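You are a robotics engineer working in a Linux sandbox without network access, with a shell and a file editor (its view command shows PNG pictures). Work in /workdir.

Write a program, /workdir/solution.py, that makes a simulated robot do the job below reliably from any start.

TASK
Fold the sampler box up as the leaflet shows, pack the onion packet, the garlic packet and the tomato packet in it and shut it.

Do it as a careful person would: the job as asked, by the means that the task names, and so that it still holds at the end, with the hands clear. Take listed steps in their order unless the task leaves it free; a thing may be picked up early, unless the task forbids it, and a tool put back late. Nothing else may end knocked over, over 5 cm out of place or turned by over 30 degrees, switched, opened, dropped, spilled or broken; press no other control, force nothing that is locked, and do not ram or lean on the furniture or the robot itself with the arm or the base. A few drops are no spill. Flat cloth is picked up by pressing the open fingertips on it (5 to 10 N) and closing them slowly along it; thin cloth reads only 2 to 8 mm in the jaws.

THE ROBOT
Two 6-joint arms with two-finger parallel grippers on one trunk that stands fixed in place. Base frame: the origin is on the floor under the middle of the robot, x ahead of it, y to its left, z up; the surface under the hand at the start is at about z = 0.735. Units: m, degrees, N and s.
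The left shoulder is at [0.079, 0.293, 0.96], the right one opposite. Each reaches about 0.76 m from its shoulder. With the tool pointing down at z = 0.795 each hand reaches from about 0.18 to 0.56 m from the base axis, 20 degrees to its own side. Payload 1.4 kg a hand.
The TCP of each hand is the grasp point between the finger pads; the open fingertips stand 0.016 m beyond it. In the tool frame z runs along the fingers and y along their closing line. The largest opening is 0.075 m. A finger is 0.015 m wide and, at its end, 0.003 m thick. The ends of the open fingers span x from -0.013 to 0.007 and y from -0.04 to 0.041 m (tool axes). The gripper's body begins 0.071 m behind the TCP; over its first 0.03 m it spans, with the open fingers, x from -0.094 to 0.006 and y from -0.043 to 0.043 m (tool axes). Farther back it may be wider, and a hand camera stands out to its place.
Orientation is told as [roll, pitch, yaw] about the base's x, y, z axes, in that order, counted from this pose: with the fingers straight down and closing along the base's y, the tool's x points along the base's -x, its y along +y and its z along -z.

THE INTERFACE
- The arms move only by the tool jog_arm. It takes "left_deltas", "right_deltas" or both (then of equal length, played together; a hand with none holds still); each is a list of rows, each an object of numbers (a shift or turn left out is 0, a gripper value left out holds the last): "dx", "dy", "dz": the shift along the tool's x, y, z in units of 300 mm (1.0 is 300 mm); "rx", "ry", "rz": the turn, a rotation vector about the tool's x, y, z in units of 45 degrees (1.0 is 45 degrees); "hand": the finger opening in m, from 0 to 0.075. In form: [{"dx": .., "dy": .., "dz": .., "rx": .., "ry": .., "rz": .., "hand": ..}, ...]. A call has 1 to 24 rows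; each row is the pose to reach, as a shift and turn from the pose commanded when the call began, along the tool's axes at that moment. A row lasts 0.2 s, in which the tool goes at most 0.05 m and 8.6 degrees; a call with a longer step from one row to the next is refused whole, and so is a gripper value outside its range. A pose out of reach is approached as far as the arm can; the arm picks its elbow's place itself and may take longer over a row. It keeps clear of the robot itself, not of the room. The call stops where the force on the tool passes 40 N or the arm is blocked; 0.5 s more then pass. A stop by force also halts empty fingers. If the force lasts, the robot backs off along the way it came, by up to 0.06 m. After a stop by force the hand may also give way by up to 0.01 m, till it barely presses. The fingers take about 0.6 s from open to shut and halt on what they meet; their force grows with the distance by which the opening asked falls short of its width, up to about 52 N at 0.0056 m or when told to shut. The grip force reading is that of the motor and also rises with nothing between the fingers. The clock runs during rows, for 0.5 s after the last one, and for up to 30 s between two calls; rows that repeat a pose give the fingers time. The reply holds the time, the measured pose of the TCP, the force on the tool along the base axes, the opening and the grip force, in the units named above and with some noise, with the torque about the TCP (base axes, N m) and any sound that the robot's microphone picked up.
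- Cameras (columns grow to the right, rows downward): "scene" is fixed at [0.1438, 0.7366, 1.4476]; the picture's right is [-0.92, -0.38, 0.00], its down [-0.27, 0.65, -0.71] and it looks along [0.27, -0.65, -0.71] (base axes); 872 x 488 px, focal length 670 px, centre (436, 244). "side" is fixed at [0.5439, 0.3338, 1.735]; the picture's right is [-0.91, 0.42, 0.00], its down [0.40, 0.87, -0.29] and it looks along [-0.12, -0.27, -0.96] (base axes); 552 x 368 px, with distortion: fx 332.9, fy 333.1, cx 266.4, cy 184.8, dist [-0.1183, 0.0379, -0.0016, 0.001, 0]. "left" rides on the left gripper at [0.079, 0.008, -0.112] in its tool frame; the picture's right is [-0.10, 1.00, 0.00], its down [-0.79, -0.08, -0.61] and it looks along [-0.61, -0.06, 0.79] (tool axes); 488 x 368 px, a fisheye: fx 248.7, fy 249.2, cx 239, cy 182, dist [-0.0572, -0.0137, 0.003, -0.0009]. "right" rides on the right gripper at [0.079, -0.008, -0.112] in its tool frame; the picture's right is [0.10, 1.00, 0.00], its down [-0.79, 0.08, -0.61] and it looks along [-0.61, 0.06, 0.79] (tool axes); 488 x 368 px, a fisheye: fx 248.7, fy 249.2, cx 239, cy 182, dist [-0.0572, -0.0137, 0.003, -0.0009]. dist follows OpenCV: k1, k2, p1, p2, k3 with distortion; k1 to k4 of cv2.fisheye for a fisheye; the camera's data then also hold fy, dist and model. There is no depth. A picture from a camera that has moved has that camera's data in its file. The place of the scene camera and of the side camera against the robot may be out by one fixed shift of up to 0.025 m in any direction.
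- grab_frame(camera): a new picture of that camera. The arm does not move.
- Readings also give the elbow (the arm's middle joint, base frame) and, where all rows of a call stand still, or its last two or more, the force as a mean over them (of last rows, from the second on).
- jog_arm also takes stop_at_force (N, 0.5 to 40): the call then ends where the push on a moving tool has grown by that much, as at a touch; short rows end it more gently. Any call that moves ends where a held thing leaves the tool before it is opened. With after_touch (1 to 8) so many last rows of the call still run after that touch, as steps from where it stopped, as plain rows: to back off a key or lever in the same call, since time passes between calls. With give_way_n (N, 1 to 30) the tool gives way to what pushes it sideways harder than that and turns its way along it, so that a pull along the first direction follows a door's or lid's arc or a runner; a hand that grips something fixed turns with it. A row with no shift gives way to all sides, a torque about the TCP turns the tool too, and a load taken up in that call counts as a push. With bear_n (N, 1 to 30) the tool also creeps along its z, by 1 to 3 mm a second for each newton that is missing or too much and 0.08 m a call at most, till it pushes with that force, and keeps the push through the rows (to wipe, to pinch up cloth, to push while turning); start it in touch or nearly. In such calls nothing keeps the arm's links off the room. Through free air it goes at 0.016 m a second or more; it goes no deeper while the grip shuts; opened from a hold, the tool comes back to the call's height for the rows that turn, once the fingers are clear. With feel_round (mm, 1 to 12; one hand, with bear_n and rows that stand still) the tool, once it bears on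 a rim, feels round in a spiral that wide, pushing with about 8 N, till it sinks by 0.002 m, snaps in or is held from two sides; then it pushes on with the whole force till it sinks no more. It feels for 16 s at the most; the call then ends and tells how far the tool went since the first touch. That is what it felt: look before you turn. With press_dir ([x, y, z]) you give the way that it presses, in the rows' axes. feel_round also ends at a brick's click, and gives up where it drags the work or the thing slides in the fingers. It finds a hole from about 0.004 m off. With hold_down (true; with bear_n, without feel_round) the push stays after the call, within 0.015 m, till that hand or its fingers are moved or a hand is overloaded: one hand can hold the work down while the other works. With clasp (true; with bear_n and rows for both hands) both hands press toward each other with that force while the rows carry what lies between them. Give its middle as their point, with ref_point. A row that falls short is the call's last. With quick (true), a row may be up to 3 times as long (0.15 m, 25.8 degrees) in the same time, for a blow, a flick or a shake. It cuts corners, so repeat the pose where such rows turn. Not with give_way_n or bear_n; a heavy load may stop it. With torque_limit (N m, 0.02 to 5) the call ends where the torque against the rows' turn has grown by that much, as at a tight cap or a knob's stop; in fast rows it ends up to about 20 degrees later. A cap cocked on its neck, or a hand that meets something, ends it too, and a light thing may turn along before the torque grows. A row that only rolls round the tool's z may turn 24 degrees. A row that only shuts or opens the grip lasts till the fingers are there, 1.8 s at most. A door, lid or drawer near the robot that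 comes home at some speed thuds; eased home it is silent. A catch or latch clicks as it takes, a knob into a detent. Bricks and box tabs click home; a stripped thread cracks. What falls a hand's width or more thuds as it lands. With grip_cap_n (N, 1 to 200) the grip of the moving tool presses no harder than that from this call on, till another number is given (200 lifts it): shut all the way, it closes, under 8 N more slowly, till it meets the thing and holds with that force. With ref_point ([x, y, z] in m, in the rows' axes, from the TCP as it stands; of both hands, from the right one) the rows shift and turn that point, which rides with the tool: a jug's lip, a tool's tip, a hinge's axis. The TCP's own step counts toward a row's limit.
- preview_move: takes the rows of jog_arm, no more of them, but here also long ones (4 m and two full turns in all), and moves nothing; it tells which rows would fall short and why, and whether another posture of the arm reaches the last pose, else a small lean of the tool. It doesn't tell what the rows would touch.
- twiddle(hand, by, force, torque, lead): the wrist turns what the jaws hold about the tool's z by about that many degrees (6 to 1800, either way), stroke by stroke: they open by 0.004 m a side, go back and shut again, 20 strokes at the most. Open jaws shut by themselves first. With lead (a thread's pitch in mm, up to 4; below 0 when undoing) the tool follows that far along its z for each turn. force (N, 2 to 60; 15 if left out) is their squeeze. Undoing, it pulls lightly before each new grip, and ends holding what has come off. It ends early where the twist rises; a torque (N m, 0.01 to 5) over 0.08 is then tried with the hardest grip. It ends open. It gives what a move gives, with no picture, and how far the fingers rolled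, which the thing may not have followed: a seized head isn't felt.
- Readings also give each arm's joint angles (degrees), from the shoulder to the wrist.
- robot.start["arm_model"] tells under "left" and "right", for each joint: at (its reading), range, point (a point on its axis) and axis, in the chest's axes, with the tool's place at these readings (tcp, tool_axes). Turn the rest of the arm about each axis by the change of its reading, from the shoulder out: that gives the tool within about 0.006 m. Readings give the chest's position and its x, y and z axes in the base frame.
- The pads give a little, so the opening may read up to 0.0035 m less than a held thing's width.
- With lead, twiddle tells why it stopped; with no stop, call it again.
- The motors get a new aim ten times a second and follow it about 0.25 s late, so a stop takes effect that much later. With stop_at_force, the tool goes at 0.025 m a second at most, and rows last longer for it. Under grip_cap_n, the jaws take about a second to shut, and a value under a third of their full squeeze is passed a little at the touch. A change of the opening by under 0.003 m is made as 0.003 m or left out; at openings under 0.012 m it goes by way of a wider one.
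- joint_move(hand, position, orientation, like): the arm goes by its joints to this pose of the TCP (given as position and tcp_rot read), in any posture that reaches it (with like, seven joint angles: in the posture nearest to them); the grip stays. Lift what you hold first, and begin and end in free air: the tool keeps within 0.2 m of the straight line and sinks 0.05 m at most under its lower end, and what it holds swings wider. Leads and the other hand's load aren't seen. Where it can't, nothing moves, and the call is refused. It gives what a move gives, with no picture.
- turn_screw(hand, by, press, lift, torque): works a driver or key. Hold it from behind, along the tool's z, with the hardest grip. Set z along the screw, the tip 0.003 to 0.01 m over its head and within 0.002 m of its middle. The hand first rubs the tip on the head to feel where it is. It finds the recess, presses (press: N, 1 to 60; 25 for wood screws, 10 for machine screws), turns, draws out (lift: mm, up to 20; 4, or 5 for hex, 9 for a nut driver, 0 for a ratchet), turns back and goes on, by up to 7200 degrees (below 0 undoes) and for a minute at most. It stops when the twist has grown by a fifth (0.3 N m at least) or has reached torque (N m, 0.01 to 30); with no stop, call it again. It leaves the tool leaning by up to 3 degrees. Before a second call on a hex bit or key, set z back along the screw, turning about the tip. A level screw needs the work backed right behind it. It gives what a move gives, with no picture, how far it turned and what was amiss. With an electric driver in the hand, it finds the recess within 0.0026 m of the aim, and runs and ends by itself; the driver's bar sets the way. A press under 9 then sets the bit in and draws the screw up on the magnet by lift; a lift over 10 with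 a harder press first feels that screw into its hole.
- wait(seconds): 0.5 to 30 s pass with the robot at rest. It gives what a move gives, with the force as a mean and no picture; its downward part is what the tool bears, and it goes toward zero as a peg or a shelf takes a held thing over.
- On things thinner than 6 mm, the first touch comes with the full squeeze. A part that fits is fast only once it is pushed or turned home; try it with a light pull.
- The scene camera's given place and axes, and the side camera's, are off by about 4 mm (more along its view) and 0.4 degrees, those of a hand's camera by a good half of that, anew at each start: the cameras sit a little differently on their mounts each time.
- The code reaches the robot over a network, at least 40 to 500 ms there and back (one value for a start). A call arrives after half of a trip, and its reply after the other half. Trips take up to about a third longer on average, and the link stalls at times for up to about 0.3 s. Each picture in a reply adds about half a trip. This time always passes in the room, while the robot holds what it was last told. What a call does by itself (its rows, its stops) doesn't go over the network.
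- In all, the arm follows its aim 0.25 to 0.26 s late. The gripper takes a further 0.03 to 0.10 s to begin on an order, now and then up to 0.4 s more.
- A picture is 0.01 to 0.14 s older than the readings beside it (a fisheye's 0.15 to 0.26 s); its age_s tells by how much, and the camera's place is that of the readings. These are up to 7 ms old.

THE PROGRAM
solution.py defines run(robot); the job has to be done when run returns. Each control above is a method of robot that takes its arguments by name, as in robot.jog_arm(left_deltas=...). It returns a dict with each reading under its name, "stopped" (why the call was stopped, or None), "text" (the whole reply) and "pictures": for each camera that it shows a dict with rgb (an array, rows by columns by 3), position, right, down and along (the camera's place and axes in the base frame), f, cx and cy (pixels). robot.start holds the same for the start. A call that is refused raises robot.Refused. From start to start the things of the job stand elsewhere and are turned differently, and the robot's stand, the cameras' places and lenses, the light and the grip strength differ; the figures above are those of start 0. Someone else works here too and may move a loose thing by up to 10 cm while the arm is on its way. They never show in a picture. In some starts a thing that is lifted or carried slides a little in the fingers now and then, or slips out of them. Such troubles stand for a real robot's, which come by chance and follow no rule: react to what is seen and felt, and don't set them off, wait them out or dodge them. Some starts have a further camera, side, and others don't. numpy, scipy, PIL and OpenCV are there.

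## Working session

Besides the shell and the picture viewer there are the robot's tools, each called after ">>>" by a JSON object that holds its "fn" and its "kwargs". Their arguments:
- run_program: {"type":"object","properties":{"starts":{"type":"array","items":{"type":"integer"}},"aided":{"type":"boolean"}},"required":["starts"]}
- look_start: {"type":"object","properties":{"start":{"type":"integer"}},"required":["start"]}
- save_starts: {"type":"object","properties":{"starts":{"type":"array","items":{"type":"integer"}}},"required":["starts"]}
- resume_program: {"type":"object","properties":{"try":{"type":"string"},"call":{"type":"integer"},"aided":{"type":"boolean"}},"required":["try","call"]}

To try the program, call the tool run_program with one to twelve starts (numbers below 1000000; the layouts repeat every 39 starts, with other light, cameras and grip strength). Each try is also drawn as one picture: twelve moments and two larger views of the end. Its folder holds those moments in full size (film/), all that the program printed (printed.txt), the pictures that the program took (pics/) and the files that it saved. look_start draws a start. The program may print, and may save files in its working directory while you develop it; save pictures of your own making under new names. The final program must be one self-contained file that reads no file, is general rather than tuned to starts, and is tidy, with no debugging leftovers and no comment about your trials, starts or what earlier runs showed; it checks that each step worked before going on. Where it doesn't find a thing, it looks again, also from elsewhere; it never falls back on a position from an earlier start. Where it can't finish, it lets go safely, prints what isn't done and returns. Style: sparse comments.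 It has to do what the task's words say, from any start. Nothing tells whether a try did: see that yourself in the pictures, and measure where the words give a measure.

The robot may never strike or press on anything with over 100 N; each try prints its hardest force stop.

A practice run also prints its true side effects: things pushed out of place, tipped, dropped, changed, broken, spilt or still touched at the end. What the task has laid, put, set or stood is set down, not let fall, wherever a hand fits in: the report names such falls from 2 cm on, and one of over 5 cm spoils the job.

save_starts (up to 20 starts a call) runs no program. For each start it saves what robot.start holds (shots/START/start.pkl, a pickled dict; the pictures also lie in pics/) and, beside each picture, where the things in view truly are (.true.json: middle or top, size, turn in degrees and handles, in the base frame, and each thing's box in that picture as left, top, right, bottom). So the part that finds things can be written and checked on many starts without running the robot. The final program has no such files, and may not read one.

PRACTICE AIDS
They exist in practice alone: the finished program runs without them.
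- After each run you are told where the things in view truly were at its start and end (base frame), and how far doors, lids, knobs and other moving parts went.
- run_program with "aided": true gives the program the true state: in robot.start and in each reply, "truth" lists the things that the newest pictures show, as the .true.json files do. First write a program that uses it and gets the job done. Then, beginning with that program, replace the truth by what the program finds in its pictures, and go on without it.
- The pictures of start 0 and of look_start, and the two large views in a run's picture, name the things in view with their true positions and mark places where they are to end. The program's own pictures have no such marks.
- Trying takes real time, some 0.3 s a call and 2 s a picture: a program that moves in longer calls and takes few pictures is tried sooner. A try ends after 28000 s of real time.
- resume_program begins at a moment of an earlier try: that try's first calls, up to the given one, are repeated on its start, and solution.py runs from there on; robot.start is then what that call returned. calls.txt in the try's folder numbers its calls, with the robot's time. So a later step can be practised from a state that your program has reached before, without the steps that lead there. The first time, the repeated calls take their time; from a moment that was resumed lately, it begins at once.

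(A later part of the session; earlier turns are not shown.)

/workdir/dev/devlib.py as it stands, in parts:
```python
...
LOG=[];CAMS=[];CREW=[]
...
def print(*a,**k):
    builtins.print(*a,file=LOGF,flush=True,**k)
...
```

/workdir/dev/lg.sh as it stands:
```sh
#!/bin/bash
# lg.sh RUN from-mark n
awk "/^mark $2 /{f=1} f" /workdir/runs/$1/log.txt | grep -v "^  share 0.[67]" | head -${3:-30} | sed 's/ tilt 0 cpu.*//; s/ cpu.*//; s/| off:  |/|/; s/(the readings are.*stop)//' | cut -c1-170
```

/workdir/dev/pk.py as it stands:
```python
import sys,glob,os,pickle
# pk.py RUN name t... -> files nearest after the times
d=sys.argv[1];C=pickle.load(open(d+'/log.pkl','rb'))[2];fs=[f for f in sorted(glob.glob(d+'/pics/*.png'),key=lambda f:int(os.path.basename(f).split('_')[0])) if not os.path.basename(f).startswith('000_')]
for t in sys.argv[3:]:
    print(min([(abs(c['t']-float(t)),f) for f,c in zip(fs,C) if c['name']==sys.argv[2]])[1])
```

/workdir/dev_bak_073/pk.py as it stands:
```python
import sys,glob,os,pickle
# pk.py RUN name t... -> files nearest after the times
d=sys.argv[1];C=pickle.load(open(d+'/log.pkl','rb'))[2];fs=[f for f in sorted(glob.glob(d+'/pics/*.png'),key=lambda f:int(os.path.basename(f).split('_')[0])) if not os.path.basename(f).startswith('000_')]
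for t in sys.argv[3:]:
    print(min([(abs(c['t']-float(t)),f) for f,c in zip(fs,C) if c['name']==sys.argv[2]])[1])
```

```bash
cd /workdir/dev; ./lg.sh 075_start18 2 22 | tail -7; python3 tl.py ../runs/075_start18 690 810 F,T,I,LF,RF 11,-4 | cut -c1-150 | awk 'NR%1==0' | head -60
```

```text
  = LS71/72 RS75/71 F44/45 T27/28 | 341,217,-127 err 11,-3,0
> left side left z 7,0,-100 x 0,-100,0 hold None err 10,-5,-1 t 698.0
  =  | off: LS71/80 LF69/75 T27/34 | 339,124,-18 err 13,-7,0
  slid 9 345,125,-18 -> 352,117,-18
> inner wall right z 0,34,-94 x -100,0,0 hold 0,40,3 err 14,-5,0 t 730.1
  = LS82/81 RS81/81 F49/50 T47/46 | off: LF69/80 RF69/80 | 340,123,-18 err 8,0,-1
> inner wall right z 0,50,-87 x -100,0,0 hold -30,40,5 err 10,-1,0 t 781.5
694.5 341,217,736 -127 0 LF69 RF69 F45 T28 I-1 | l -62,-111,225 j75.0 g0 e0,1,1 F1,1,-3 | r 366,193,161 j75.0 g0 e1,-2,1 F-6,2,0
698.0 341,217,736 -127 0 LF69 RF69 F45 T28 I-1 | l -97,3,104 j44.0 g0 e1,2,1 F3,-5,0 | r 465,284,224 j75.0 g0 e0,-1,0 F-1,-1,-3
700.2 341,217,736 -127 0 LF69 RF69 F45 T28 I-1 | l -95,1,59 j44.0 g0 e1,0,1 F-1,-1,2 | r 465,285,224 j75.0 g0 e0,0,0 F0,0,-3
701.9 341,217,736 -127 0 LF69 RF69 F45 T28 I-1 | l -96,2,17 j44.0 g0 e0,2,-1 F-1,-1,2 | r 465,285,225 j75.0 g0 e0,0,1 F-2,0,-2
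705.4 339,214,736 -127 0 LF80 RF69 F39 T28 I-1 | l -98,2,16 j2.4 g26 e3,1,-2 F-2,1,5 | r 461,285,225 j75.0 g0 e0,0,1 F-1,1,-2
707.1 339,214,736 -127 0 LF80 RF69 F39 T28 I-1 | l -98,2,16 j2.4 g26 e3,1,-2 F-2,0,3 | r 461,285,225 j75.0 g0 e0,0,1 F0,1,-2
712.6 315,164,740 -52 2 LF79 RF69 F40 T34 I-0 | l -99,1,17 j2.4 g26 e-58,63,-1 F2,4,-3 | r 370,-322,225 j75.0 g0 e0,0,1 F0,2,-2
715.2 338,124,741 -18 2 LF78 RF69 F40 T34 I-0 | l -99,4,19 j2.4 g26 e4,2,1 F-4,2,3 | r 93,-443,226 j75.0 g0 e1,0,2 F2,1,-1
717.5 339,124,737 -18 0 LF75 RF69 F40 T34 I-0 | l -97,3,57 j40.5 g0 e6,1,4 F1,3,-3 | r 92,-443,226 j75.0 g0 e1,0,2 F2,1,-1
718.8 339,124,737 -18 0 LF75 RF69 F40 T34 I-0 | l -99,3,92 j40.5 g0 e5,1,4 F-1,1,-3 | r 92,-443,226 j75.0 g0 e1,0,2 F1,0,-1
724.4 339,124,737 -18 0 LF75 RF69 F40 T34 I-0 | l -26,9,154 j75.0 g0 e1,1,0 F-7,2,-2 | r -69,-206,153 j75.0 g0 e-3,0,-2 F0,0,2
730.1 339,124,737 -18 0 LF75 RF69 F40 T34 I-0 | l 0,38,63 j0.0 g45 e-2,0,-2 F4,1,-2 | r 3,-164,140 j50.0 g0 e0,0,0 F-4,-5,0
732.3 339,124,737 -18 0 LF75 RF69 F40 T34 I-0 | l -1,38,12 j0.0 g45 e-5,-1,-5 F1,0,3 | r 3,-164,94 j50.0 g0 e-1,-1,-1 F-1,0,3
735.0 339,124,736 -18 0 LF75 RF69 F40 T34 I-0 | l -3,40,6 j0.0 g46 e-6,0,1 F-3,0,24 | r 4,-163,94 j50.0 g0 e0,0,-1 F-1,1,3
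736.7 339,124,736 -18 0 LF75 RF69 F40 T34 I-0 | l -3,40,6 j0.0 g46 e-6,0,1 F-3,1,23 | r 4,-163,55 j50.0 g0 e-1,0,0 F0,1,3
741.1 339,124,736 -18 0 LF108 RF114 F92 T69 I7 | l -3,40,6 j0.0 g46 e-6,0,1 F-2,2,23 | r 8,-50,55 j50.0 g0 e4,7,2 F-2,-9,3
743.2 339,124,736 -18 0 LF90 RF90 F89 T98 I25 | l -2,41,5 j0.0 g46 e-6,1,1 F-3,0,23 | r 6,-56,26 j44.2 g1 e2,4,-2 F-2,-5,4
744.7 339,124,736 -18 0 LF90 RF90 F89 T98 I61 | l -2,41,5 j0.0 g46 e-6,1,1 F-5,-1,22 | r 7,-70,14 j33.9 g2 e3,-5,-5 F0,6,6
746.8 339,124,736 -18 0 LF90 RF90 F89 T96 I63 | l -3,40,5 j0.0 g46 e-6,0,1 F-2,0,22 | r 6,-63,15 j21.8 g11 e2,-4,-3 F-3,-9,0
748.4 339,124,736 -18 0 LF90 RF90 F89 T96 I63 | l -3,40,5 j0.0 g46 e-6,0,1 F-3,0,22 | r 6,-63,16 j21.8 g11 e2,-4,-3 F-2,-9,0
749.7 339,124,736 -18 0 LF90 RF90 F89 T82 I82 | l -3,40,5 j0.0 g45 e-6,0,1 F-4,0,24 | r 9,-63,17 j17.8 g27 e5,2,0 F2,8,0
750.8 339,124,736 -18 0 LF90 RF90 F90 T80 I85 | l -3,40,5 j0.0 g46 e-6,0,1 F-4,0,23 | r 9,-63,17 j17.4 g25 e5,2,0 F2,6,0
751.9 340,124,736 -18 0 LF90 RF90 F90 T70 I110 | l -4,39,5 j0.0 g46 e-6,0,1 F-4,0,23 | r 7,-68,17 j9.0 g16 e4,-2,0 F3,6,-2
753.5 340,124,736 -18 0 LF90 RF90 F90 T70 I110 | l -4,39,5 j0.0 g46 e-6,0,1 F-4,0,22 | r 7,-68,17 j9.0 g16 e4,-2,0 F2,6,0
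755.6 340,124,736 -18 0 LF90 RF90 F90 T71 I109 | l -3,39,5 j0.0 g46 e-5,0,1 F-4,1,23 | r 2,-74,6 j8.5 g40 e0,-8,0 F-1,-1,29
757.2 340,124,736 -18 0 LF90 RF90 F90 T72 I109 | l -3,39,5 j0.0 g46 e-5,0,1 F-4,0,22 | r 3,-74,6 j8.5 g40 e0,-8,0 F0,-1,29
759.1 340,124,736 -18 0 LF90 RF90 F90 T72 I108 | l -3,39,5 j0.0 g46 e-6,0,1 F-5,0,24 | r 6,-68,15 j8.5 g40 e3,-2,9 F-1,-1,7
761.1 340,123,736 -18 0 LF90 RF90 F90 T70 I108 | l -3,40,6 j0.0 g46 e-6,0,1 F-4,1,22 | r 7,-66,59 j29.5 g0 e5,-1,-1 F1,-1,-2
763.0 340,123,736 -18 0 LF80 RF80 F50 T46 I62 | l 7,42,69 j0.0 g46 e5,1,5 F-1,0,-3 | r 7,-69,91 j29.5 g0 e4,-4,-4 F0,0,-4
768.0 340,123,736 -18 0 LF80 RF80 F50 T46 I62 | l -17,-38,155 j75.0 g0 e1,0,1 F-6,3,-1 | r -58,-230,156 j75.0 g0 e2,-1,1 F2,4,2
781.5 340,123,736 -18 0 LF80 RF80 F50 T46 I62 | l -35,44,65 j0.0 g46 e-1,2,-2 F1,-1,2 | r -20,-80,130 j75.0 g0 e0,-2,-1 F-4,-5,0
783.7 340,123,736 -18 0 LF80 RF80 F50 T46 I62 | l -34,43,17 j0.0 g46 e-2,0,-1 F0,1,2 | r -19,-81,85 j75.0 g0 e-1,-3,-2 F-1,1,3
786.4 339,123,736 -18 0 LF80 RF80 F50 T46 I62 | l -34,44,10 j0.0 g46 e-3,1,3 F-3,1,23 | r -18,-81,85 j75.0 g0 e-1,-2,-2 F-1,1,4
788.0 339,123,736 -18 0 LF80 RF80 F50 T46 I62 | l -34,44,10 j0.0 g46 e-3,1,3 F-2,2,24 | r -17,-78,47 j75.0 g0 e-1,0,1 F0,1,3
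791.1 340,123,736 -18 0 LF94 RF94 F91 T32 I68 | l -35,43,10 j0.0 g46 e-3,1,3 F-3,3,24 | r -16,-48,42 j45.5 g1 e1,5,6 F-2,-9,4
792.6 340,123,736 -18 0 LF92 RF92 F90 T28 I87 | l -35,43,10 j0.0 g46 e-3,1,3 F-4,2,24 | r -18,-53,36 j45.6 g0 e0,5,7 F-2,-5,8
793.7 340,123,736 -18 0 LF89 RF89 F88 T30 I92 | l -35,44,10 j0.0 g46 e-3,1,3 F-3,2,24 | r -18,-57,32 j45.6 g1 e-1,1,3 F-1,-4,10
794.8 340,123,736 -18 0 LF89 RF89 F88 T31 I94 | l -35,43,10 j0.0 g46 e-3,1,3 F-2,2,24 | r -18,-57,31 j45.6 g1 e-1,0,2 F2,1,9
796.2 340,122,736 -18 0 LF89 RF89 F88 T32 I101 | l -35,44,9 j0.0 g46 e-3,1,3 F-3,1,23 | r -17,-58,26 j34.4 g10 e1,3,7 F0,5,12
797.5 340,122,736 -18 0 LF89 RF89 F88 T37 I100 | l -34,42,12 j0.0 g46 e-2,-1,5 F0,1,2 | r -16,-56,26 j33.5 g3 e2,6,7 F1,-1,1
799.1 339,123,737 -18 0 LF89 RF89 F88 T50 I88 | l -30,54,47 j0.0 g45 e3,0,-2 F0,-1,-2 | r -15,-56,26 j33.2 g2 e0,0,0 F0,-1,0
800.7 339,123,737 -18 0 LF89 RF89 F88 T51 I87 | l -27,67,83 j0.0 g46 e3,0,-2 F0,-1,-3 | r -15,-56,26 j33.2 g1 e0,0,0 F0,0,0
802.3 339,123,737 -18 0 LF89 RF89 F88 T52 I87 | l -25,80,119 j0.0 g46 e2,0,-3 F2,0,-4 | r -15,-56,26 j33.2 g2 e0,0,0 F0,-1,0
803.9 342,131,737 -18 0 LF80 RF80 F51 T46 I62 | l -25,71,120 j0.0 g46 e2,1,-1 F1,-1,-2 | r -16,-65,26 j74.9 g0 e-1,0,0 F-1,-3,1
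805.6 342,131,737 -18 0 LF80 RF80 F51 T46 I62 | l -25,71,120 j0.0 g46 e2,1,-1 F2,-1,-3 | r -17,-68,62 j74.9 g0 e0,-2,-4 F-1,1,-3
807.2 342,131,737 -18 0 LF80 RF80 F51 T46 I62 | l -25,72,120 j0.0 g46 e2,1,-1 F1,-1,-3 | r -16,-70,98 j74.9 g0 e1,-2,-4 F-1,-1,-3
808.8 342,131,737 -18 0 LF80 RF80 F51 T46 I62 | l -25,72,120 j0.0 g46 e2,1,-1 F1,0,-3 | r -15,-71,135 j74.9 g0 e1,-1,-3 F-1,-1,-4
```

```bash
cd /workdir/dev; cat > t23.py <<'EOF'
import pickle,sys,glob,numpy as np
for d in sorted(sum([glob.glob('/workdir/runs/%s_start*'%r) for r in sys.argv[1:]],[])):
    try: s,LOG,C=pickle.load(open(d+'/log.pkl','rb'))[:3]
    except Exception: continue
    TT={};o=[];last=None;tmax=0;imax=0;pre=None;on=False
    for e in LOG:
        r=e['r'];TT.update({t['name']:t for t in r.get('truth',[])})
        if 'sampler box inner wall' not in TT: continue
        F,T,I=(TT['sampler box '+k]['now'] for k in ('front wall','wall top','inner wall'))
        if F<10: pre=(T,I)
        ck='click' in r['text'] and 'heard' in r['text']
        if (F>80 and T+I>140) or on:
            on=F>80
            j=min(r['left_opening'],r['right_opening'],key=lambda v:abs(v-.01)+(v<.002))
            k='%.0f/%.0f'%(T,I)+('' if F>80 else ' F%.0f;'%F)+('*' if ck else '')
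            if last is None or abs(T-last[0])+abs(I-last[1])>3 or ck: o.append(k)
            last=(T,I)
            if ck: break
    if o: print(d.split('/')[-1],'pre %.0f/%.0f:'%pre,*o[:16])
EOF
python3 t23.py 07? 06?
```

```text
Traceback (most recent call last):
  File "/workdir/dev/t23.py", line 19, in <module>
    if o: print(d.split('/')[-1],'pre %.0f/%.0f:'%pre,*o[:16])
                                 ~~~~~~~~~~~~~~~~^~~~
TypeError: must be real number, not NoneType
```

```bash
cd /workdir/dev; sed -i "s/pre=None;on/pre=(-1,-1);on/" t23.py; python3 t23.py '07?' '06[5-9]' | cut -c1-170
```

```text
065_start26 pre -1/-1: 71/109 69/104 69/93 47/64 F51;
066_start26 pre -1/-1: 98/55 97/60 94/66 86/76 52/42 F53;
067_start2 pre -1/-1: 98/58 97/61 84/80 74/96 70/110 83/97*
068_start26 pre -1/-1: 98/57 97/60 92/68 70/110 86/95*
069_start0 pre -1/-1: 90/89
070_start0 pre -1/-1: 90/89
071_start0 pre -1/-1: 90/89
072_start0 pre -1/-1: 90/90
073_start0 pre -1/-1: 90/90
074_start14 pre 67/8: 96/64 77/90 69/110 81/100*
074_start2 pre 66/4: 98/57 97/60 86/78 81/85 71/109 85/96*
074_start26 pre 67/3: 98/60 97/62 87/76 69/111 73/107 75/104 80/98*
074_start28 pre 77/5: 94/66 81/86 71/102 71/109 82/98*
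074_start4 pre 63/8: 98/59 76/91 70/110 76/105 77/102 79/100 89/90*
075_start18 pre 69/4: 98/61 96/63 82/82 80/85 70/110 46/62 F50; 47/96 52/90 46/62 F51; 46/95 52/89 46/62 F51; 46/96 52/89 46/62 F51; 47/96
075_start19 pre 76/2: 98/58 97/60 90/71 71/109 86/95*
075_start22 pre 8/63: 34/111 36/118 37/124 46/124 55/123 57/122 60/120 34/75 F60; 38/104 32/72 F57; 38/104 43/106 51/114 56/121 34/75 F65; 37/103
075_start28 pre 72/8: 98/42 97/61 79/87 69/108 82/99*
075_start37 pre 69/2: 97/62 85/79 71/110 85/96*
075_start39 pre 68/3: 98/58 96/61 71/101 71/109 83/98*
075_start7 pre 8/63: 73/99 70/108 68/112 34/70 F72; 39/105 46/111 59/119 32/73 F71; 40/106 46/112 58/121 32/74 F68; 39/106 46/114 58/121 32/74 F70;
```

```bash
cd /workdir/dev; grep -nE "^[0-9]+ +(74[6-9]|75[0-9])\." ../runs/075_start18/calls.txt | cut -c1-260; python3 - <<'EOF'
import pickle
s,LOG,C=pickle.load(open('../runs/075_start18/log.pkl','rb'))[:3]
for e in LOG:
    if 751<e['r']['t']<756: print(e['r']['text'][:900],'\n')
EOF
```

```text
477:477 746.8 s jog_arm
478:478 748.4 s wait
479:479 749.7 s jog_arm
480:480 750.8 s wait
481:481 751.9 s jog_arm
482:482 753.5 s wait
483:483 755.6 s jog_arm
484:484 757.2 s wait
485:485 759.1 s jog_arm
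t: 751.9
left_position: [0.3467, 0.1702, 0.7434]
left_tcp_rot: [-32.9, 3.6, 25.9]
left_force: [-3.4, 1.1, 22.6]
left_mean force: [-3.68, 1.16, 22.58]
left_wrist_torque: [0.02, -0.34, 0.11]
left_opening: 0.0
left_grip_force: 45.7
left_joint angles: [4.9, 34.0, 0.0, 134.4, -3.9, 60.4, 36.0]
left_elbow: [0.2269, 0.286, 1.179]
right_position: [0.3302, 0.0659, 0.7724]
right_tcp_rot: [0.6, -3.4, -15.1]
right_force: [4.3, 4.6, -1.5]
right_mean force: [4.48, 4.61, -0.3]
right_wrist_torque: [-0.01, 0.01, -0.11]
right_opening: 0.009
right_grip_force: 16.3
right_joint angles: [49.6, 53.8, 0.0, 73.6, 50.7, 92.8, 64.6]
right_elbow: [0.2109, -0.123, 1.1162]
left joints allow a turn about the tool's z of: [160.0, -80.0]
right joints allow a turn about the tool's z of: [50.0, -190.0]
chest position: [-0.0003, -0.0002, 0.96]
chest axes: [[1.0, 0.0, 0.0003], [0.0, 1.0, 0.0001], [-0.0003, -0.0001, 1.0]] 

t: 753.5
left_position: [0.3467, 0.1702, 0.7434]
left_tcp_rot: [-32.9, 3.6, 25.9]
left_force: [-3.9, 1.6, 22.3]
left_mean force: [-3.79, 1.31, 22.42]
left_wrist_torque: [-0.03, -0.29, 0.14]
left_opening: 0.0
left_grip_force: 45.5
left_joint angles: [4.9, 34.0, 0.0, 134.4, -3.9, 60.4, 36.0]
left_elbow: [0.2269, 0.286, 1.179]
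right_position: [0.3302, 0.0659, 0.7724]
right_tcp_rot: [0.6, -3.4, -15.1]
right_force: [4.2, 5.3, 0.0]
right_mean force: [4.23, 5.11, -0.38]
right_wrist_torque: [-0.05, 0.08, -0.1]
right_opening: 0.009
right_grip_force: 16.4
right_joint angles: [49.6, 53.8, 0.0, 73.6, 50.7, 92.8, 64.6]
right_elbow: [0.2109, -0.123, 1.1162]
chest position: [-0.0003, -0.0002, 0.96]
chest axes: [[1.0, 0.0, 0.0003], [0.0, 1.0, 0.0001], [-0.0003, -0.0001, 1.0]] 

t: 755.6
left_position: [0.3469, 0.1702, 0.7432]
left_tcp_rot: [-33.0, 3.6, 25.9]
left_force: [-4.0, 1.9, 22.6]
left_wrist_torque: [-0.03, -0.29, 0.07]
left_opening: 0.0
left_grip_force: 46.0
left_joint angles: [4.9, 34.0, 0.0, 134.3, -4.0, 60.4, 36.0]
left_elbow: [0.2269, 0.286, 1.179]
right_position: [0.324, 0.0618, 0.762]
right_tcp_rot: [-0.9, -2.9, -14.8]
right_force: [-1.4, -0.4, 29.3]
right_wrist_torque: [-0.06, -0.03, -0.12]
right_opening: 0.0085
right_grip_force: 40.3
right_joint angles: [49.9, 54.9, 0.0, 74.2, 50.6, 93.0, 64.7]
right_elbow: [0.2118, -0.12, 1.1119]
left joints allow a turn about the tool's z of: [160.0, -80.0]
right joints allow a turn about the tool's z of: [50.0, -190.0]
chest position: [-0.0005, -0.0002, 0.9599]
chest axes: [[1.0, 0.0, 0.0006], [0.0, 1.0, 0.0001], [-0.0006, -0.0001, 1.0]] 
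```

```bash
cd /workdir/dev; cat > t24.py <<'EOF'
import pickle,sys,glob,numpy as np,subprocess
for run in sys.argv[1:]:
    d='/workdir/runs/'+run
    s,LOG,C=pickle.load(open(d+'/log.pkl','rb'))[:3]
    t=[e['r']['t'] for e in LOG if 'click' in e['r']['text'] and 'heard' in e['r']['text']][0]
    print(run,flush=True);subprocess.run('python3 tl.py %s %f %f F,T,I | cut -c1-140'%(d,t-9,t+2),shell=True)
EOF
python3 t24.py 075_start19 074_start26 075_start37
```

```text
075_start19
991.4 447,80,736 -35 0 F89 T97 I61 | l -34,62,1 j0.0 g38 e-4,1,-4 F2,0,20 | r -13,-38,17 j22.0 g13 e2,0,-2 F-2,-9,1
993.3 447,80,736 -35 0 F89 T90 I71 | l -34,62,1 j0.0 g38 e-4,1,-4 F2,-1,20 | r -11,-39,17 j19.8 g24 e4,5,0 F3,9,-1
994.5 447,80,736 -35 0 F89 T90 I72 | l -34,62,1 j0.0 g38 e-4,1,-4 F1,0,20 | r -11,-40,17 j19.4 g27 e4,4,0 F3,9,1
995.8 447,80,736 -35 0 F90 T71 I109 | l -34,62,1 j0.0 g38 e-4,1,-4 F2,1,21 | r -11,-44,18 j8.7 g54 e4,0,1 F3,6,1
997.6 447,80,736 -35 0 F90 T71 I109 | l -34,62,1 j0.0 g38 e-4,1,-4 F1,0,19 | r -11,-44,18 j8.4 g54 e4,0,2 F2,6,-1
999.7 447,80,736 -35 0 F90 T86 I95 | l -34,62,1 j0.0 g38 e-3,1,-4 F1,0,19 | r -10,-50,1 j9.1 g10 e5,-6,-5 F-1,0,28 heard: click, click
1001.4 447,80,736 -35 0 F90 T86 I95 | l -34,62,1 j0.0 g38 e-3,1,-4 F2,0,19 | r -10,-50,1 j9.1 g10 e5,-6,-5 F0,0,27
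074_start26
873.2 300,80,736 180 0 F90 T75 I103 | l -9,-66,108 j0.0 g43 e0,-2,-2 F-2,-1,2 | r -9,412,217 j74.9 g0 e-9,2,-7 F5,-1,-2
876.3 300,80,736 180 0 F90 T75 I103 | l -8,-68,64 j0.0 g43 e0,-2,-1 F1,0,3 | r -9,413,217 j74.9 g0 e-9,3,-7 F4,-2,-4
878.8 300,80,736 180 0 F90 T80 I98 | l -8,-67,52 j0.0 g44 e1,-1,2 F1,0,6 | r -9,413,217 j74.9 g0 e-9,3,-7 F4,-2,-2 heard: click, click
880.6 300,80,737 180 0 F90 T89 I90 | l -4,-67,48 j0.0 g44 e5,-1,-2 F0,1,28 | r -9,413,218 j74.9 g0 e-9,3,-6 F5,-1,-2
075_start37
912.7 406,129,736 1 0 F89 T96 I63 | l -25,39,9 j0.0 g43 e-5,2,4 F-2,3,25 | r 11,-65,11 j22.1 g15 e1,-4,-7 F-2,-4,1
914.3 406,129,736 1 0 F89 T96 I63 | l -25,39,9 j0.0 g43 e-5,1,4 F-2,2,25 | r 11,-65,11 j22.1 g14 e1,-4,-7 F-2,-4,1
915.5 406,129,736 1 0 F89 T85 I79 | l -24,39,9 j0.0 g42 e-5,1,4 F-2,4,24 | r 14,-67,13 j18.6 g25 e3,0,-4 F5,4,-2
916.7 406,129,736 1 0 F89 T84 I80 | l -24,39,9 j0.0 g43 e-5,1,4 F-2,4,26 | r 14,-67,13 j18.4 g24 e3,1,-4 F7,6,-2
917.7 406,130,736 1 0 F90 T71 I110 | l -24,38,9 j0.0 g43 e-5,1,4 F-2,4,26 | r 13,-72,13 j8.4 g57 e3,-3,-3 F2,2,-2
919.4 406,129,736 1 0 F90 T71 I109 | l -24,39,9 j0.0 g44 e-5,1,4 F-2,3,26 | r 13,-71,13 j8.4 g56 e3,-3,-3 F0,2,-4
921.5 406,129,736 1 0 F90 T85 I96 | l -24,39,9 j0.0 g43 e-5,1,4 F-2,3,24 | r 11,-74,-4 j9.2 g11 e1,-6,-10 F-2,-1,20 heard: click, click
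923.1 406,129,736 1 0 F90 T85 I96 | l -24,39,9 j0.0 g43 e-5,1,4 F-2,3,24 | r 11,-74,-4 j9.2 g11 e1,-6,-10 F-1,-1,20
```

```bash
cd /workdir/dev; python3 tl.py ../runs/075_start7 644 682 F,T,I 9,-8 | cut -c1-140; echo;  python3 tl.py ../runs/075_start19 884 897 F,T,I | cut -c1-140; ./lg.sh 075_start19 2 40 | grep -B2 -A3 "passed its"; ./lg.sh 075_start39 2 40 | grep -B1 -A2 "passed its"
```

```text
647.1 406,138,736 -161 0 F96 T14 I60 | l 13,-54,61 j49.9 g0 e-2,3,8 F5,-5,9 | r 37,43,-1 j0.0 g34 e6,4,-6 F6,2,20
649.3 406,138,736 -161 0 F96 T15 I63 | l 14,-53,60 j46.7 g0 e-1,8,31 F2,-4,23 | r 37,43,-2 j0.0 g34 e6,4,-7 F0,-2,19
650.4 406,138,736 -161 0 F96 T16 I65 | l 13,-52,58 j43.8 g0 e-1,9,30 F0,-2,25 | r 36,44,-1 j0.0 g33 e6,4,-6 F0,-2,20
651.5 406,138,736 -161 0 F95 T16 I67 | l 13,-52,57 j43.8 g0 e-1,8,28 F1,-2,23 | r 36,44,-1 j0.0 g33 e6,4,-6 F0,-2,20
652.6 406,138,736 -161 0 F95 T17 I69 | l 13,-52,56 j43.8 g0 e-1,8,27 F1,-2,24 | r 36,44,-1 j0.0 g34 e6,4,-6 F1,-2,20
653.7 406,138,736 -161 0 F95 T18 I70 | l 14,-52,55 j43.8 g0 e-1,8,26 F0,-2,22 | r 36,44,-1 j0.0 g33 e6,4,-6 F1,-1,19
655.2 406,138,736 -161 0 F94 T15 I75 | l 16,-54,50 j37.0 g15 e1,11,31 F-1,3,29 | r 36,44,-2 j0.0 g34 e6,5,-6 F1,-2,19
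656.4 406,138,736 -161 0 F94 T15 I76 | l 15,-54,49 j37.0 g14 e1,11,31 F-1,3,29 | r 36,44,-2 j0.0 g34 e6,5,-6 F2,-2,19
657.5 406,138,736 -161 0 F94 T15 I78 | l 15,-54,49 j36.8 g14 e1,11,30 F0,2,29 | r 36,44,-2 j0.0 g34 e6,5,-6 F1,-3,20
658.6 406,138,736 -161 0 F93 T16 I79 | l 15,-55,48 j36.6 g13 e1,10,30 F0,2,28 | r 36,44,-1 j0.0 g33 e6,4,-6 F1,-2,19
659.7 406,138,736 -161 0 F93 T15 I80 | l 15,-55,48 j36.5 g12 e1,10,29 F1,3,30 | r 36,44,-1 j0.0 g34 e6,4,-6 F1,-1,19
661.8 406,138,736 -161 0 F93 T15 I81 | l 13,-50,52 j36.2 g10 e-1,9,33 F2,-4,19 | r 36,44,-1 j0.0 g33 e6,4,-6 F0,-1,20
663.5 406,138,736 -161 0 F92 T15 I82 | l 13,-51,51 j35.8 g9 e-1,9,33 F3,-2,20 | r 36,43,-1 j0.0 g34 e6,4,-6 F0,-2,20
664.8 406,138,736 -161 0 F92 T13 I85 | l 12,-54,51 j31.8 g23 e-3,12,35 F-1,1,18 | r 37,43,-1 j0.0 g33 e6,4,-6 F4,1,20
666.0 406,138,736 -161 0 F92 T13 I87 | l 12,-55,51 j30.2 g23 e-3,11,35 F-1,1,18 | r 37,43,-1 j0.0 g33 e6,4,-6 F5,0,20
667.2 407,137,736 -162 0 F91 T20 I70 | l 13,-65,58 j0.0 g35 e-3,2,42 F1,-3,21 | r 37,43,-1 j0.0 g34 e6,5,-6 F4,1,21
668.9 407,137,736 -162 0 F91 T20 I70 | l 13,-65,58 j0.0 g35 e-3,2,42 F1,-3,21 | r 37,43,-1 j0.0 g34 e6,5,-6 F3,1,21
671.0 407,137,736 -162 0 F91 T48 I60 | l 14,-62,55 j0.0 g35 e-3,6,44 F2,-3,28 | r 37,43,-2 j0.0 g34 e6,5,-7 F4,0,21
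672.1 407,137,736 -162 0 F91 T49 I59 | l 13,-62,55 j0.0 g35 e-3,6,44 F2,-4,28 | r 37,43,-2 j0.0 g33 e6,5,-7 F4,1,20
673.8 407,137,736 -162 0 F91 T51 I57 | l 14,-61,55 j0.0 g36 e-3,6,44 F2,-4,28 | r 37,43,-2 j0.0 g33 e6,5,-7 F4,1,20
676.0 407,137,736 -162 0 F91 T54 I55 | l 14,-61,53 j0.0 g35 e-2,6,47 F2,-2,29 | r 36,43,-2 j0.0 g34 e6,5,-7 F4,1,21
677.1 407,137,736 -162 0 F91 T55 I55 | l 14,-61,53 j0.0 g35 e-2,6,47 F0,-3,30 | r 36,43,-2 j0.0 g33 e6,5,-7 F3,1,20
678.8 407,137,736 -162 0 F91 T57 I54 | l 14,-61,53 j0.0 g35 e-2,6,46 F0,-2,29 | r 36,43,-2 j0.0 g34 e6,5,-7 F3,1,21
680.4 407,138,736 -162 0 F86 T77 I60 | l 11,-51,43 j2.6 g0 e-6,15,36 F-2,3,-1 | r 36,41,3 j0.0 g33 e5,2,-1 F0,0,2

884.3 443,75,736 -35 0 F32 T69 I1 | l -28,63,1 j0.0 g41 e1,3,-4 F1,0,19 | r -14,-77,18 j22.0 g9 e0,-38,0 F-2,-10,3
886.0 443,75,736 -35 0 F34 T69 I1 | l -28,63,1 j0.0 g41 e1,3,-4 F3,-1,19 | r -14,-77,20 j19.8 g10 e0,-38,2 F-2,-10,4
887.4 443,75,736 -35 0 F49 T60 I-1 | l -28,63,1 j0.0 g41 e1,3,-4 F1,0,19 | r -14,-75,29 j11.0 g17 e0,-29,13 F3,3,7
888.6 443,75,736 -35 0 F54 T52 I-2 | l -28,63,1 j0.0 g41 e1,3,-4 F1,-2,19 | r -14,-72,33 j8.7 g25 e0,-26,16 F2,4,6
889.7 443,75,736 -35 0 F54 T52 I-2 | l -28,63,1 j0.0 g41 e1,3,-4 F1,0,19 | r -14,-72,32 j8.7 g24 e0,-26,16 F2,5,9
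891.4 443,75,736 -35 0 F55 T52 I-2 | l -28,63,1 j0.0 g42 e1,3,-4 F1,1,20 | r -14,-72,32 j8.7 g24 e0,-26,16 F2,4,7
893.5 443,75,736 -35 0 F-0 T98 I1 | l -28,61,5 j0.0 g41 e1,2,0 F-1,0,3 | r -13,-95,5 j2.7 g27 e1,-49,-1 F0,-3,2
895.2 443,75,737 -35 0 F0 T98 I1 | l -28,69,38 j0.0 g41 e0,2,-7 F-1,-1,-2 | r -13,-96,6 j2.7 g28 e-1,-1,1 F1,-3,1
897.0 443,75,737 -35 0 F0 T98 I2 | l -28,76,69 j0.0 g41 e0,0,-8 F-1,-1,-4 | r -13,-96,6 j2.7 g27 e0,-1,1 F0,-3,1
  = LS73/74 RS77/73 F40/43 T37/33 | 443,74,-35 err 10,14,0
> inner wall right z 0,34,-94 x -100,0,0 hold -30,40,3 err 12,16,0 t 867.0
! stopped in row 7 (right hand): the force on the tool passed its limit at 40 N  LS74 RS74 LB69 RB69 LF69 RF70 T98 I1 t 893.5
  = LS77/74 RS76/74 F19/20 T56/58 | 447,80,-35 err 9,16,1
> inner wall right z 0,18,-98 x -100,0,0 hold -45,12,2 err 10,15,0 t 932.5
  = LS72/72 RS75/71 F39/44 T36/28 | 447,80,-35 err 10,15,0
   jaw 9.3/10.0 e 4,-7,-4 F 0,-2,3 x 0.0 lag 0 LS89 RS90 LF90 RF90 F90 T83 I98 heard: click, click
! stopped in row 7 (right hand): the force on the tool passed its limit at 40 N  LS89 RS90 LB69 RB68 LF90 RF90 F90 T83 I98 t 947.2
  = LS93/89 RS83/90 F85/89 T101/82 | off: LF66/90 RF67/90 I90/97 | 364,169,-19 err -15,9,0
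> inner wall left z 0,0,-100 x 0,100,0 hold None err -6,12,-1 t 988.0
```

```bash
cd /workdir/dev; python3 tl.py ../runs/075_start19 866 883 F,T,I 12,16 | cut -c1-140;  python3 tl.py ../runs/075_start19 932 943 F,T,I 10,15 | cut -c1-140; python3 tl.py ../runs/075_start9 784 806 F,T,I -11,-4 | cut -c1-90; python3 tl.py ../runs/075_start9 1020 1042 F,T,I -12,-2 | cut -c1-90
```

```text
867.0 443,74,736 -35 0 F43 T33 I-1 | l -29,38,67 j0.0 g41 e2,1,2 F-10,-4,0 | r -13,-165,140 j50.2 g0 e1,-1,-1 F-4,-5,-1
869.7 443,74,736 -35 0 F43 T33 I-1 | l -32,39,15 j0.0 g41 e-2,-1,-2 F-1,-1,2 | r -15,-164,94 j50.2 g0 e-1,-2,-1 F1,1,2
872.4 443,74,736 -35 0 F43 T33 I-1 | l -29,43,1 j0.0 g42 e1,3,-4 F1,-1,18 | r -15,-163,94 j50.2 g0 e0,-2,-1 F1,1,2
874.1 443,74,736 -35 0 F43 T33 I-1 | l -29,43,1 j0.0 g41 e1,3,-4 F-1,-1,19 | r -14,-162,56 j50.2 g0 e0,0,1 F0,0,2
878.5 443,75,736 -35 0 F52 T86 I5 | l -29,42,1 j0.0 g41 e1,2,-4 F1,0,19 | r -11,-51,62 j50.2 g0 e3,6,9 F-2,-10,6
880.6 443,75,736 -35 0 F17 T72 I2 | l -29,42,1 j0.0 g41 e1,3,-4 F0,-2,20 | r -14,-96,9 j44.8 g0 e1,-36,-20 F-2,-10,2
882.1 443,75,736 -35 0 F23 T73 I1 | l -29,43,1 j0.0 g41 e0,3,-4 F-2,-3,20 | r -12,-98,11 j34.6 g4 e2,-34,-8 F1,3,6
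932.5 447,80,737 -35 0 F20 T58 I2 | l -48,11,60 j12.2 g0 e-2,0,-4 F4,2,-1 | r 0,-118,124 j39.9 g0 e0,0,0 F-4,-7,-2
935.2 447,80,737 -35 0 F20 T58 I2 | l -48,11,16 j0.0 g0 e-3,-1,0 F0,-1,3 | r 0,-119,79 j39.9 g0 e0,-1,-1 F1,0,3
937.9 447,80,736 -35 0 F20 T58 I2 | l -49,12,0 j0.0 g0 e-4,0,-4 F0,-1,23 | r 0,-119,78 j39.9 g0 e0,-1,-1 F-1,1,3
939.6 447,80,736 -35 0 F20 T58 I2 | l -49,13,0 j0.0 g0 e-4,1,-4 F0,-1,21 | r 1,-117,40 j39.9 g0 e1,0,0 F-1,1,2
785.1 393,228,737 0 0 F-0 T3 I-1 | l -26,-139,61 j74.9 g0 e0,-1,1 F-1,0,3 | r -82,-556,225
789.2 393,228,737 0 0 F-0 T3 I-1 | l -26,-140,15 j74.9 g0 e-2,0,-1 F0,0,3 | r -82,-556,226
792.2 393,228,737 0 0 F-0 T3 I-1 | l -25,-141,1 j74.9 g0 e-1,-2,0 F-2,2,18 | r -82,-556,22
795.0 393,225,737 1 0 F-0 T3 I-1 | l -28,-136,1 j60.2 g15 e-2,-4,-1 F1,-9,18 | r -91,-552,
798.0 393,236,737 0 0 F-0 T20 I13 | l -27,-133,14 j54.1 g2 e-3,4,-4 F2,-8,14 | r -81,-565,
801.1 394,240,737 0 0 F-0 T4 I-1 | l -26,-151,12 j74.6 g0 e-1,1,-4 F1,1,-3 | r -82,-569,22
802.8 394,240,737 0 0 F-0 T4 I-1 | l -24,-151,49 j74.6 g0 e1,0,-1 F-1,1,-3 | r -82,-569,22
1021.0 383,290,737 2 0 F-0 T22 I-1 | l -27,-135,61 j74.9 g0 e0,-1,0 F-1,-1,2 | r -93,-618,
1025.1 383,290,737 2 0 F-0 T22 I-1 | l -25,-134,14 j74.9 g0 e-1,-1,-1 F-1,-1,2 | r -92,-61
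1028.2 383,290,736 2 0 F-0 T22 I-1 | l -26,-135,1 j74.9 g0 e-1,-1,-1 F1,1,15 | r -92,-618,
1032.2 383,305,737 2 0 F-0 T54 I13 | l -27,-130,15 j43.8 g8 e-2,-1,-5 F-3,-6,17 | r -93,-6
1036.0 383,307,737 2 0 F-0 T25 I-1 | l -26,-150,14 j74.9 g0 e-1,0,-1 F-1,1,-2 | r -93,-635
1037.7 383,307,737 2 0 F-0 T25 I-1 | l -23,-152,51 j74.9 g0 e2,-1,1 F0,1,-2 | r -92,-635,2
```

```bash
cd /workdir/dev; ./lg.sh 075_start23 0 44 | cut -c1-120 | paste - - | awk '{$1="";print}' | cut -c1-200; sed -n 1,32p c_reach.py
```

```text
 0 t 64.1 > left side left z 4,21,-98 x 1,-98,-21 hold None err -11,10,1 t 68.7
 LS14/15 | 525,245,-45 err -11,10,1 > left side left z 4,41,-91 x 2,-91,-41 hold None err -9,9,0 t 99.4
 LS34/34 | 525,245,-45 err -12,10,0 > left side left z 4,41,-91 x 2,-91,-41 hold None err -10,9,0 t 128.9
 LS80/79 | 526,245,-45 err -13,10,1 > left side left z 7,0,-100 x 0,-100,0 hold None err -13,11,0 t 171.2
 | 469,252,-54 err -13,8,1 slid 9 450,260,-54 -> 456,260,-53
 right side left z -4,0,-100 x 0,-100,0 hold None err -11,7,1 t 202.9 = RS0/0 | 472,253,-53 err -11,6,1
 right side left z -4,21,-98 x -1,-98,-21 hold None err -10,9,1 t 231.3 = RS0/0 | 472,255,-52 err -11,7,1
 right side left z -4,21,-98 x -1,-98,-21 hold None err -11,7,1 t 260.2 = RS0/0 | 470,260,-51 err -12,7,1
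 right side left z -4,21,-98 x -1,-98,-21 hold None err -10,9,1 t 289.1 = RS-0/0 | 471,263,-50 err -12,6,1
 right side left z -4,41,-91 x -2,-91,-41 hold None err -11,6,1 t 317.9 = RS0/0 | 473,264,-49 err -12,7,1
 right side left z -4,41,-91 x -2,-91,-41 hold None err -12,6,0 t 346.9 = RS-0/0 | 476,265,-48 err -12,8,0
 right side left z -4,21,-98 x -1,-98,-21 hold None err -10,9,0 t 375.9 = RS0/0 | 478,266,-47 err -12,8,1
 right side left z -4,21,-98 x -1,-98,-21 hold None err -12,7,1 t 404.7 = RS-0/0 | 476,269,-46 err -11,8,0
 right side left z -4,21,-98 x -1,-98,-21 hold None err -8,9,0 t 433.8 = RS0/0 | 484,268,-44 err -10,7,0
 right side left z -4,41,-91 x -2,-91,-41 hold None err -11,5,0 t 462.7 = RS1/1 | 485,270,-44 err -12,7,1
 right side left z -4,41,-91 x -2,-91,-41 hold None err -13,7,1 t 492.3 = RS-0/0 | 491,271,-43 err -12,8,1
 right side left z -4,41,-91 x 2,91,41 hold None err -11,6,0 t 524.3 = RS1/2 | 493,276,-42 err -11,8,0
 right side left z -4,21,-98 x -1,-98,-21 hold None err -10,6,0 t 557.0 = RS1/1 | 494,277,-41 err -11,7,1
 right side left z -4,41,-91 x -2,-91,-41 hold None err -12,6,1 t 585.9 = RS1/1 | 499,277,-40 err -12,8,1
 left side left z 6,42,-90 x 3,-91,-42 hold None err -12,11,1 t 618.7 = | 469,292,-54 err -12,10,1
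 9 450,305,-54 -> 457,302,-53 > right side left z -4,21,-98 x -1,-98,-21 hold None err -11,7,0 t 649.4
 RS2/2 | 471,292,-53 err -11,8,1 Traceback (most recent call last):


# ---------------------------------------------------------------- reach and clearance

WRIST = mm(-43.7, 0, -166.5)
BODY = np.array([(-18, 22, -88, 28), (-18, -22, -88, 28), (-70, 22, -88, 30), (-70, -22, -88, 30), (-44, 0, -118, 36),
                 (-44, 0, -160, 38), (8, 0, -128, 16), (34, 0, -126, 15), (58, 0, -124, 15), (85, 0, -122, 23)]) / 1000
ARM_RADII = np.array([45, 45, 50, 42, 42, 42, 47, 45, 44]) / 1000
STAND_FRONT, STAND_TOP = 0.162, 0.9


@lru_cache(maxsize=256)
def skin(jaw, finger=0):
    """Points on one finger (1 or -1, by its side in y) or on both, in tool axes."""
    z = np.r_[16:-14:-2.0, -14:-67:-4.0]
    back, thick = np.interp(z, [-60, -42, 16], [-94, -55, -6]), np.interp(z, [-65, -15, 16], [25, 8, 3])
    return np.vstack([np.c_[7 + (back - 7) * u, s * (500 * jaw + thick * v), z]
                      for s in ([finger] if finger else [-1, 1]) for u, v in ((0, 0), (0, 1), (0.5, 1), (1, 1), (1, 0))]) / 1000


def balls(jaw):
    """The hand as spheres: centres in tool axes, and radii."""
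    finger = np.array([(0, 2, 8, 9), (-8, 3, -9, 16), (-19, 7, -33, 24), (-16, 12, -58, 24), (-58, 12, -56, 27)]) / 1000
    return np.vstack([BODY, finger + [0, jaw / 2, 0, 0], finger * [1, -1, 1, 1] - [0, jaw / 2, 0, 0]])


def posture(arm, T):
    """Closed-form joint angles for tool poses T[..., 4, 4], the degrees to spare, and sphere centres along the arm."""
    side = 1 if arm.name == 'right' else -1
    X, Z, W = T[..., :3, 0], T[..., :3, 2], T[..., :3, 3] + T[..., :3, :3] @ WRIST
    foot = np.array([*arm.points[0, :2], arm.points[1, 2]])
    azimuth = np.arctan2(W[..., 1] - foot[1], W[..., 0] - foot[0])
```

```bash
cd /workdir/dev; python3 tl.py ../runs/075_start23 202 220 LS,RS -11,7 | cut -c1-90; python3 tl.py ../runs/075_start23 231 248 LS,RS -10,8 | cut -c1-90;python3 tl.py ../runs/075_start23 524 540 LS,RS -11,7 | cut -c1-90; python3 tl.py ../runs/075_start23 68 85 LS,RS -11,10 | cut -c1-90; ls ../runs/075_start23/film | head -3; python3 pk.py ../runs/075_start23 left 231
```

```text
202.9 469,252,736 -54 0 LS79 RS0 | l 114,-23,66 j75.1 g0 e1,0,5 F-9,-8,-1 | r 385,-477,225
206.0 469,252,736 -54 0 LS79 RS0 | l 115,-23,18 j75.1 g0 e0,1,3 F0,1,2 | r 385,-477,225 j7
208.9 469,252,736 -54 0 LS79 RS0 | l 113,-24,-2 j74.8 g0 e-2,-1,-4 F0,2,17 | r 385,-477,22
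211.5 469,251,736 -54 0 LS79 RS0 | l 108,-23,-4 j63.5 g9 e-1,0,-6 F8,2,18 | r 384,-477,226
214.6 466,255,736 -54 0 LS78 RS0 | l 101,-22,12 j55.1 g0 e-8,1,-7 F7,2,12 | r 389,-477,225
217.0 472,253,736 -53 0 LS78 RS0 | l 122,-24,29 j75.1 g0 e9,5,13 F-5,-4,-1 | r 375,-488,22
218.4 472,253,736 -53 0 LS78 RS0 | l 115,-29,47 j75.1 g0 e1,0,-3 F0,1,-3 | r 375,-488,225 
231.3 472,253,736 -53 0 LS78 RS0 | l 118,0,65 j75.1 g0 e2,1,3 F-7,-5,0 | r 377,-488,225 j7
234.4 472,253,736 -53 0 LS78 RS0 | l 115,3,20 j75.1 g0 e0,1,3 F1,0,1 | r 377,-488,225 j75.
237.3 472,253,736 -53 0 LS78 RS0 | l 112,-2,-1 j74.8 g0 e-2,-4,-4 F-4,-2,16 | r 376,-488,2
239.9 473,251,736 -53 0 LS78 RS0 | l 109,-1,-1 j63.7 g8 e1,-3,-4 F8,2,15 | r 374,-488,224 
243.0 465,258,736 -53 0 LS78 RS0 | l 103,1,14 j54.8 g0 e-9,-4,-6 F5,3,10 | r 385,-486,224 
245.8 472,255,737 -52 0 LS78 RS0 | l 117,-2,16 j74.8 g0 e0,-1,-1 F-2,-1,-2 | r 369,-496,22
247.3 472,255,737 -52 0 LS78 RS0 | l 117,-1,47 j74.8 g0 e0,0,-5 F-1,0,-4 | r 369,-496,224 
524.3 491,271,736 -43 0 LS77 RS0 | l 115,-23,65 j74.8 g0 e0,0,2 F0,1,2 | r 285,-570,224 j7
527.4 491,271,736 -43 0 LS77 RS0 | l 115,-24,19 j74.8 g0 e-1,0,1 F1,1,2 | r 284,-571,224 j
530.3 491,271,736 -43 0 LS77 RS0 | l 112,-30,-1 j74.8 g0 e-4,-5,-5 F-2,1,16 | r 284,-571,2
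532.9 490,272,736 -43 0 LS77 RS0 | l 115,-28,0 j55.9 g6 e2,-3,-4 F8,0,10 | r 285,-571,224 
536.0 481,278,736 -44 0 LS77 RS2 | l 111,-26,15 j54.0 g0 e-7,-6,-6 F6,-1,8 | r 305,-565,22
539.0 493,276,736 -42 0 LS77 RS2 | l 118,-33,13 j74.8 g0 e0,-1,-5 F-1,0,-3 | r 275,-582,22
68.7 526,245,736 -45 0 LS0 RS0 | l -115,-2,62 j75.1 g0 e0,0,0 F0,0,3 | r 263,-569,225 j75.
71.8 526,245,736 -45 0 LS0 RS0 | l -116,-4,17 j75.1 g0 e-1,-1,0 F-1,-1,2 | r 263,-569,225 
74.7 526,245,736 -45 0 LS0 RS0 | l -121,-7,0 j74.8 g0 e-6,-5,-3 F-1,0,16 | r 263,-569,225 
77.3 525,246,736 -45 0 LS0 RS0 | l -113,-9,-2 j59.9 g8 e-4,-7,-5 F-7,-1,22 | r 264,-570,22
80.4 525,245,736 -45 0 LS40 RS0 | l -105,-9,14 j54.3 g4 e-2,-8,-6 F-10,-3,16 | r 263,-569,
82.8 525,245,736 -45 0 LS15 RS0 | l -116,-2,17 j74.8 g0 e-2,0,0 F2,2,-3 | r 263,-569,224 j
84.3 525,245,736 -45 0 LS15 RS0 | l -112,3,52 j74.8 g0 e2,5,0 F0,0,-4 | r 263,-569,224 j75
00_0s.png
01_46s.png
02_109s.png
../runs/075_start23/pics/159_left.png
```

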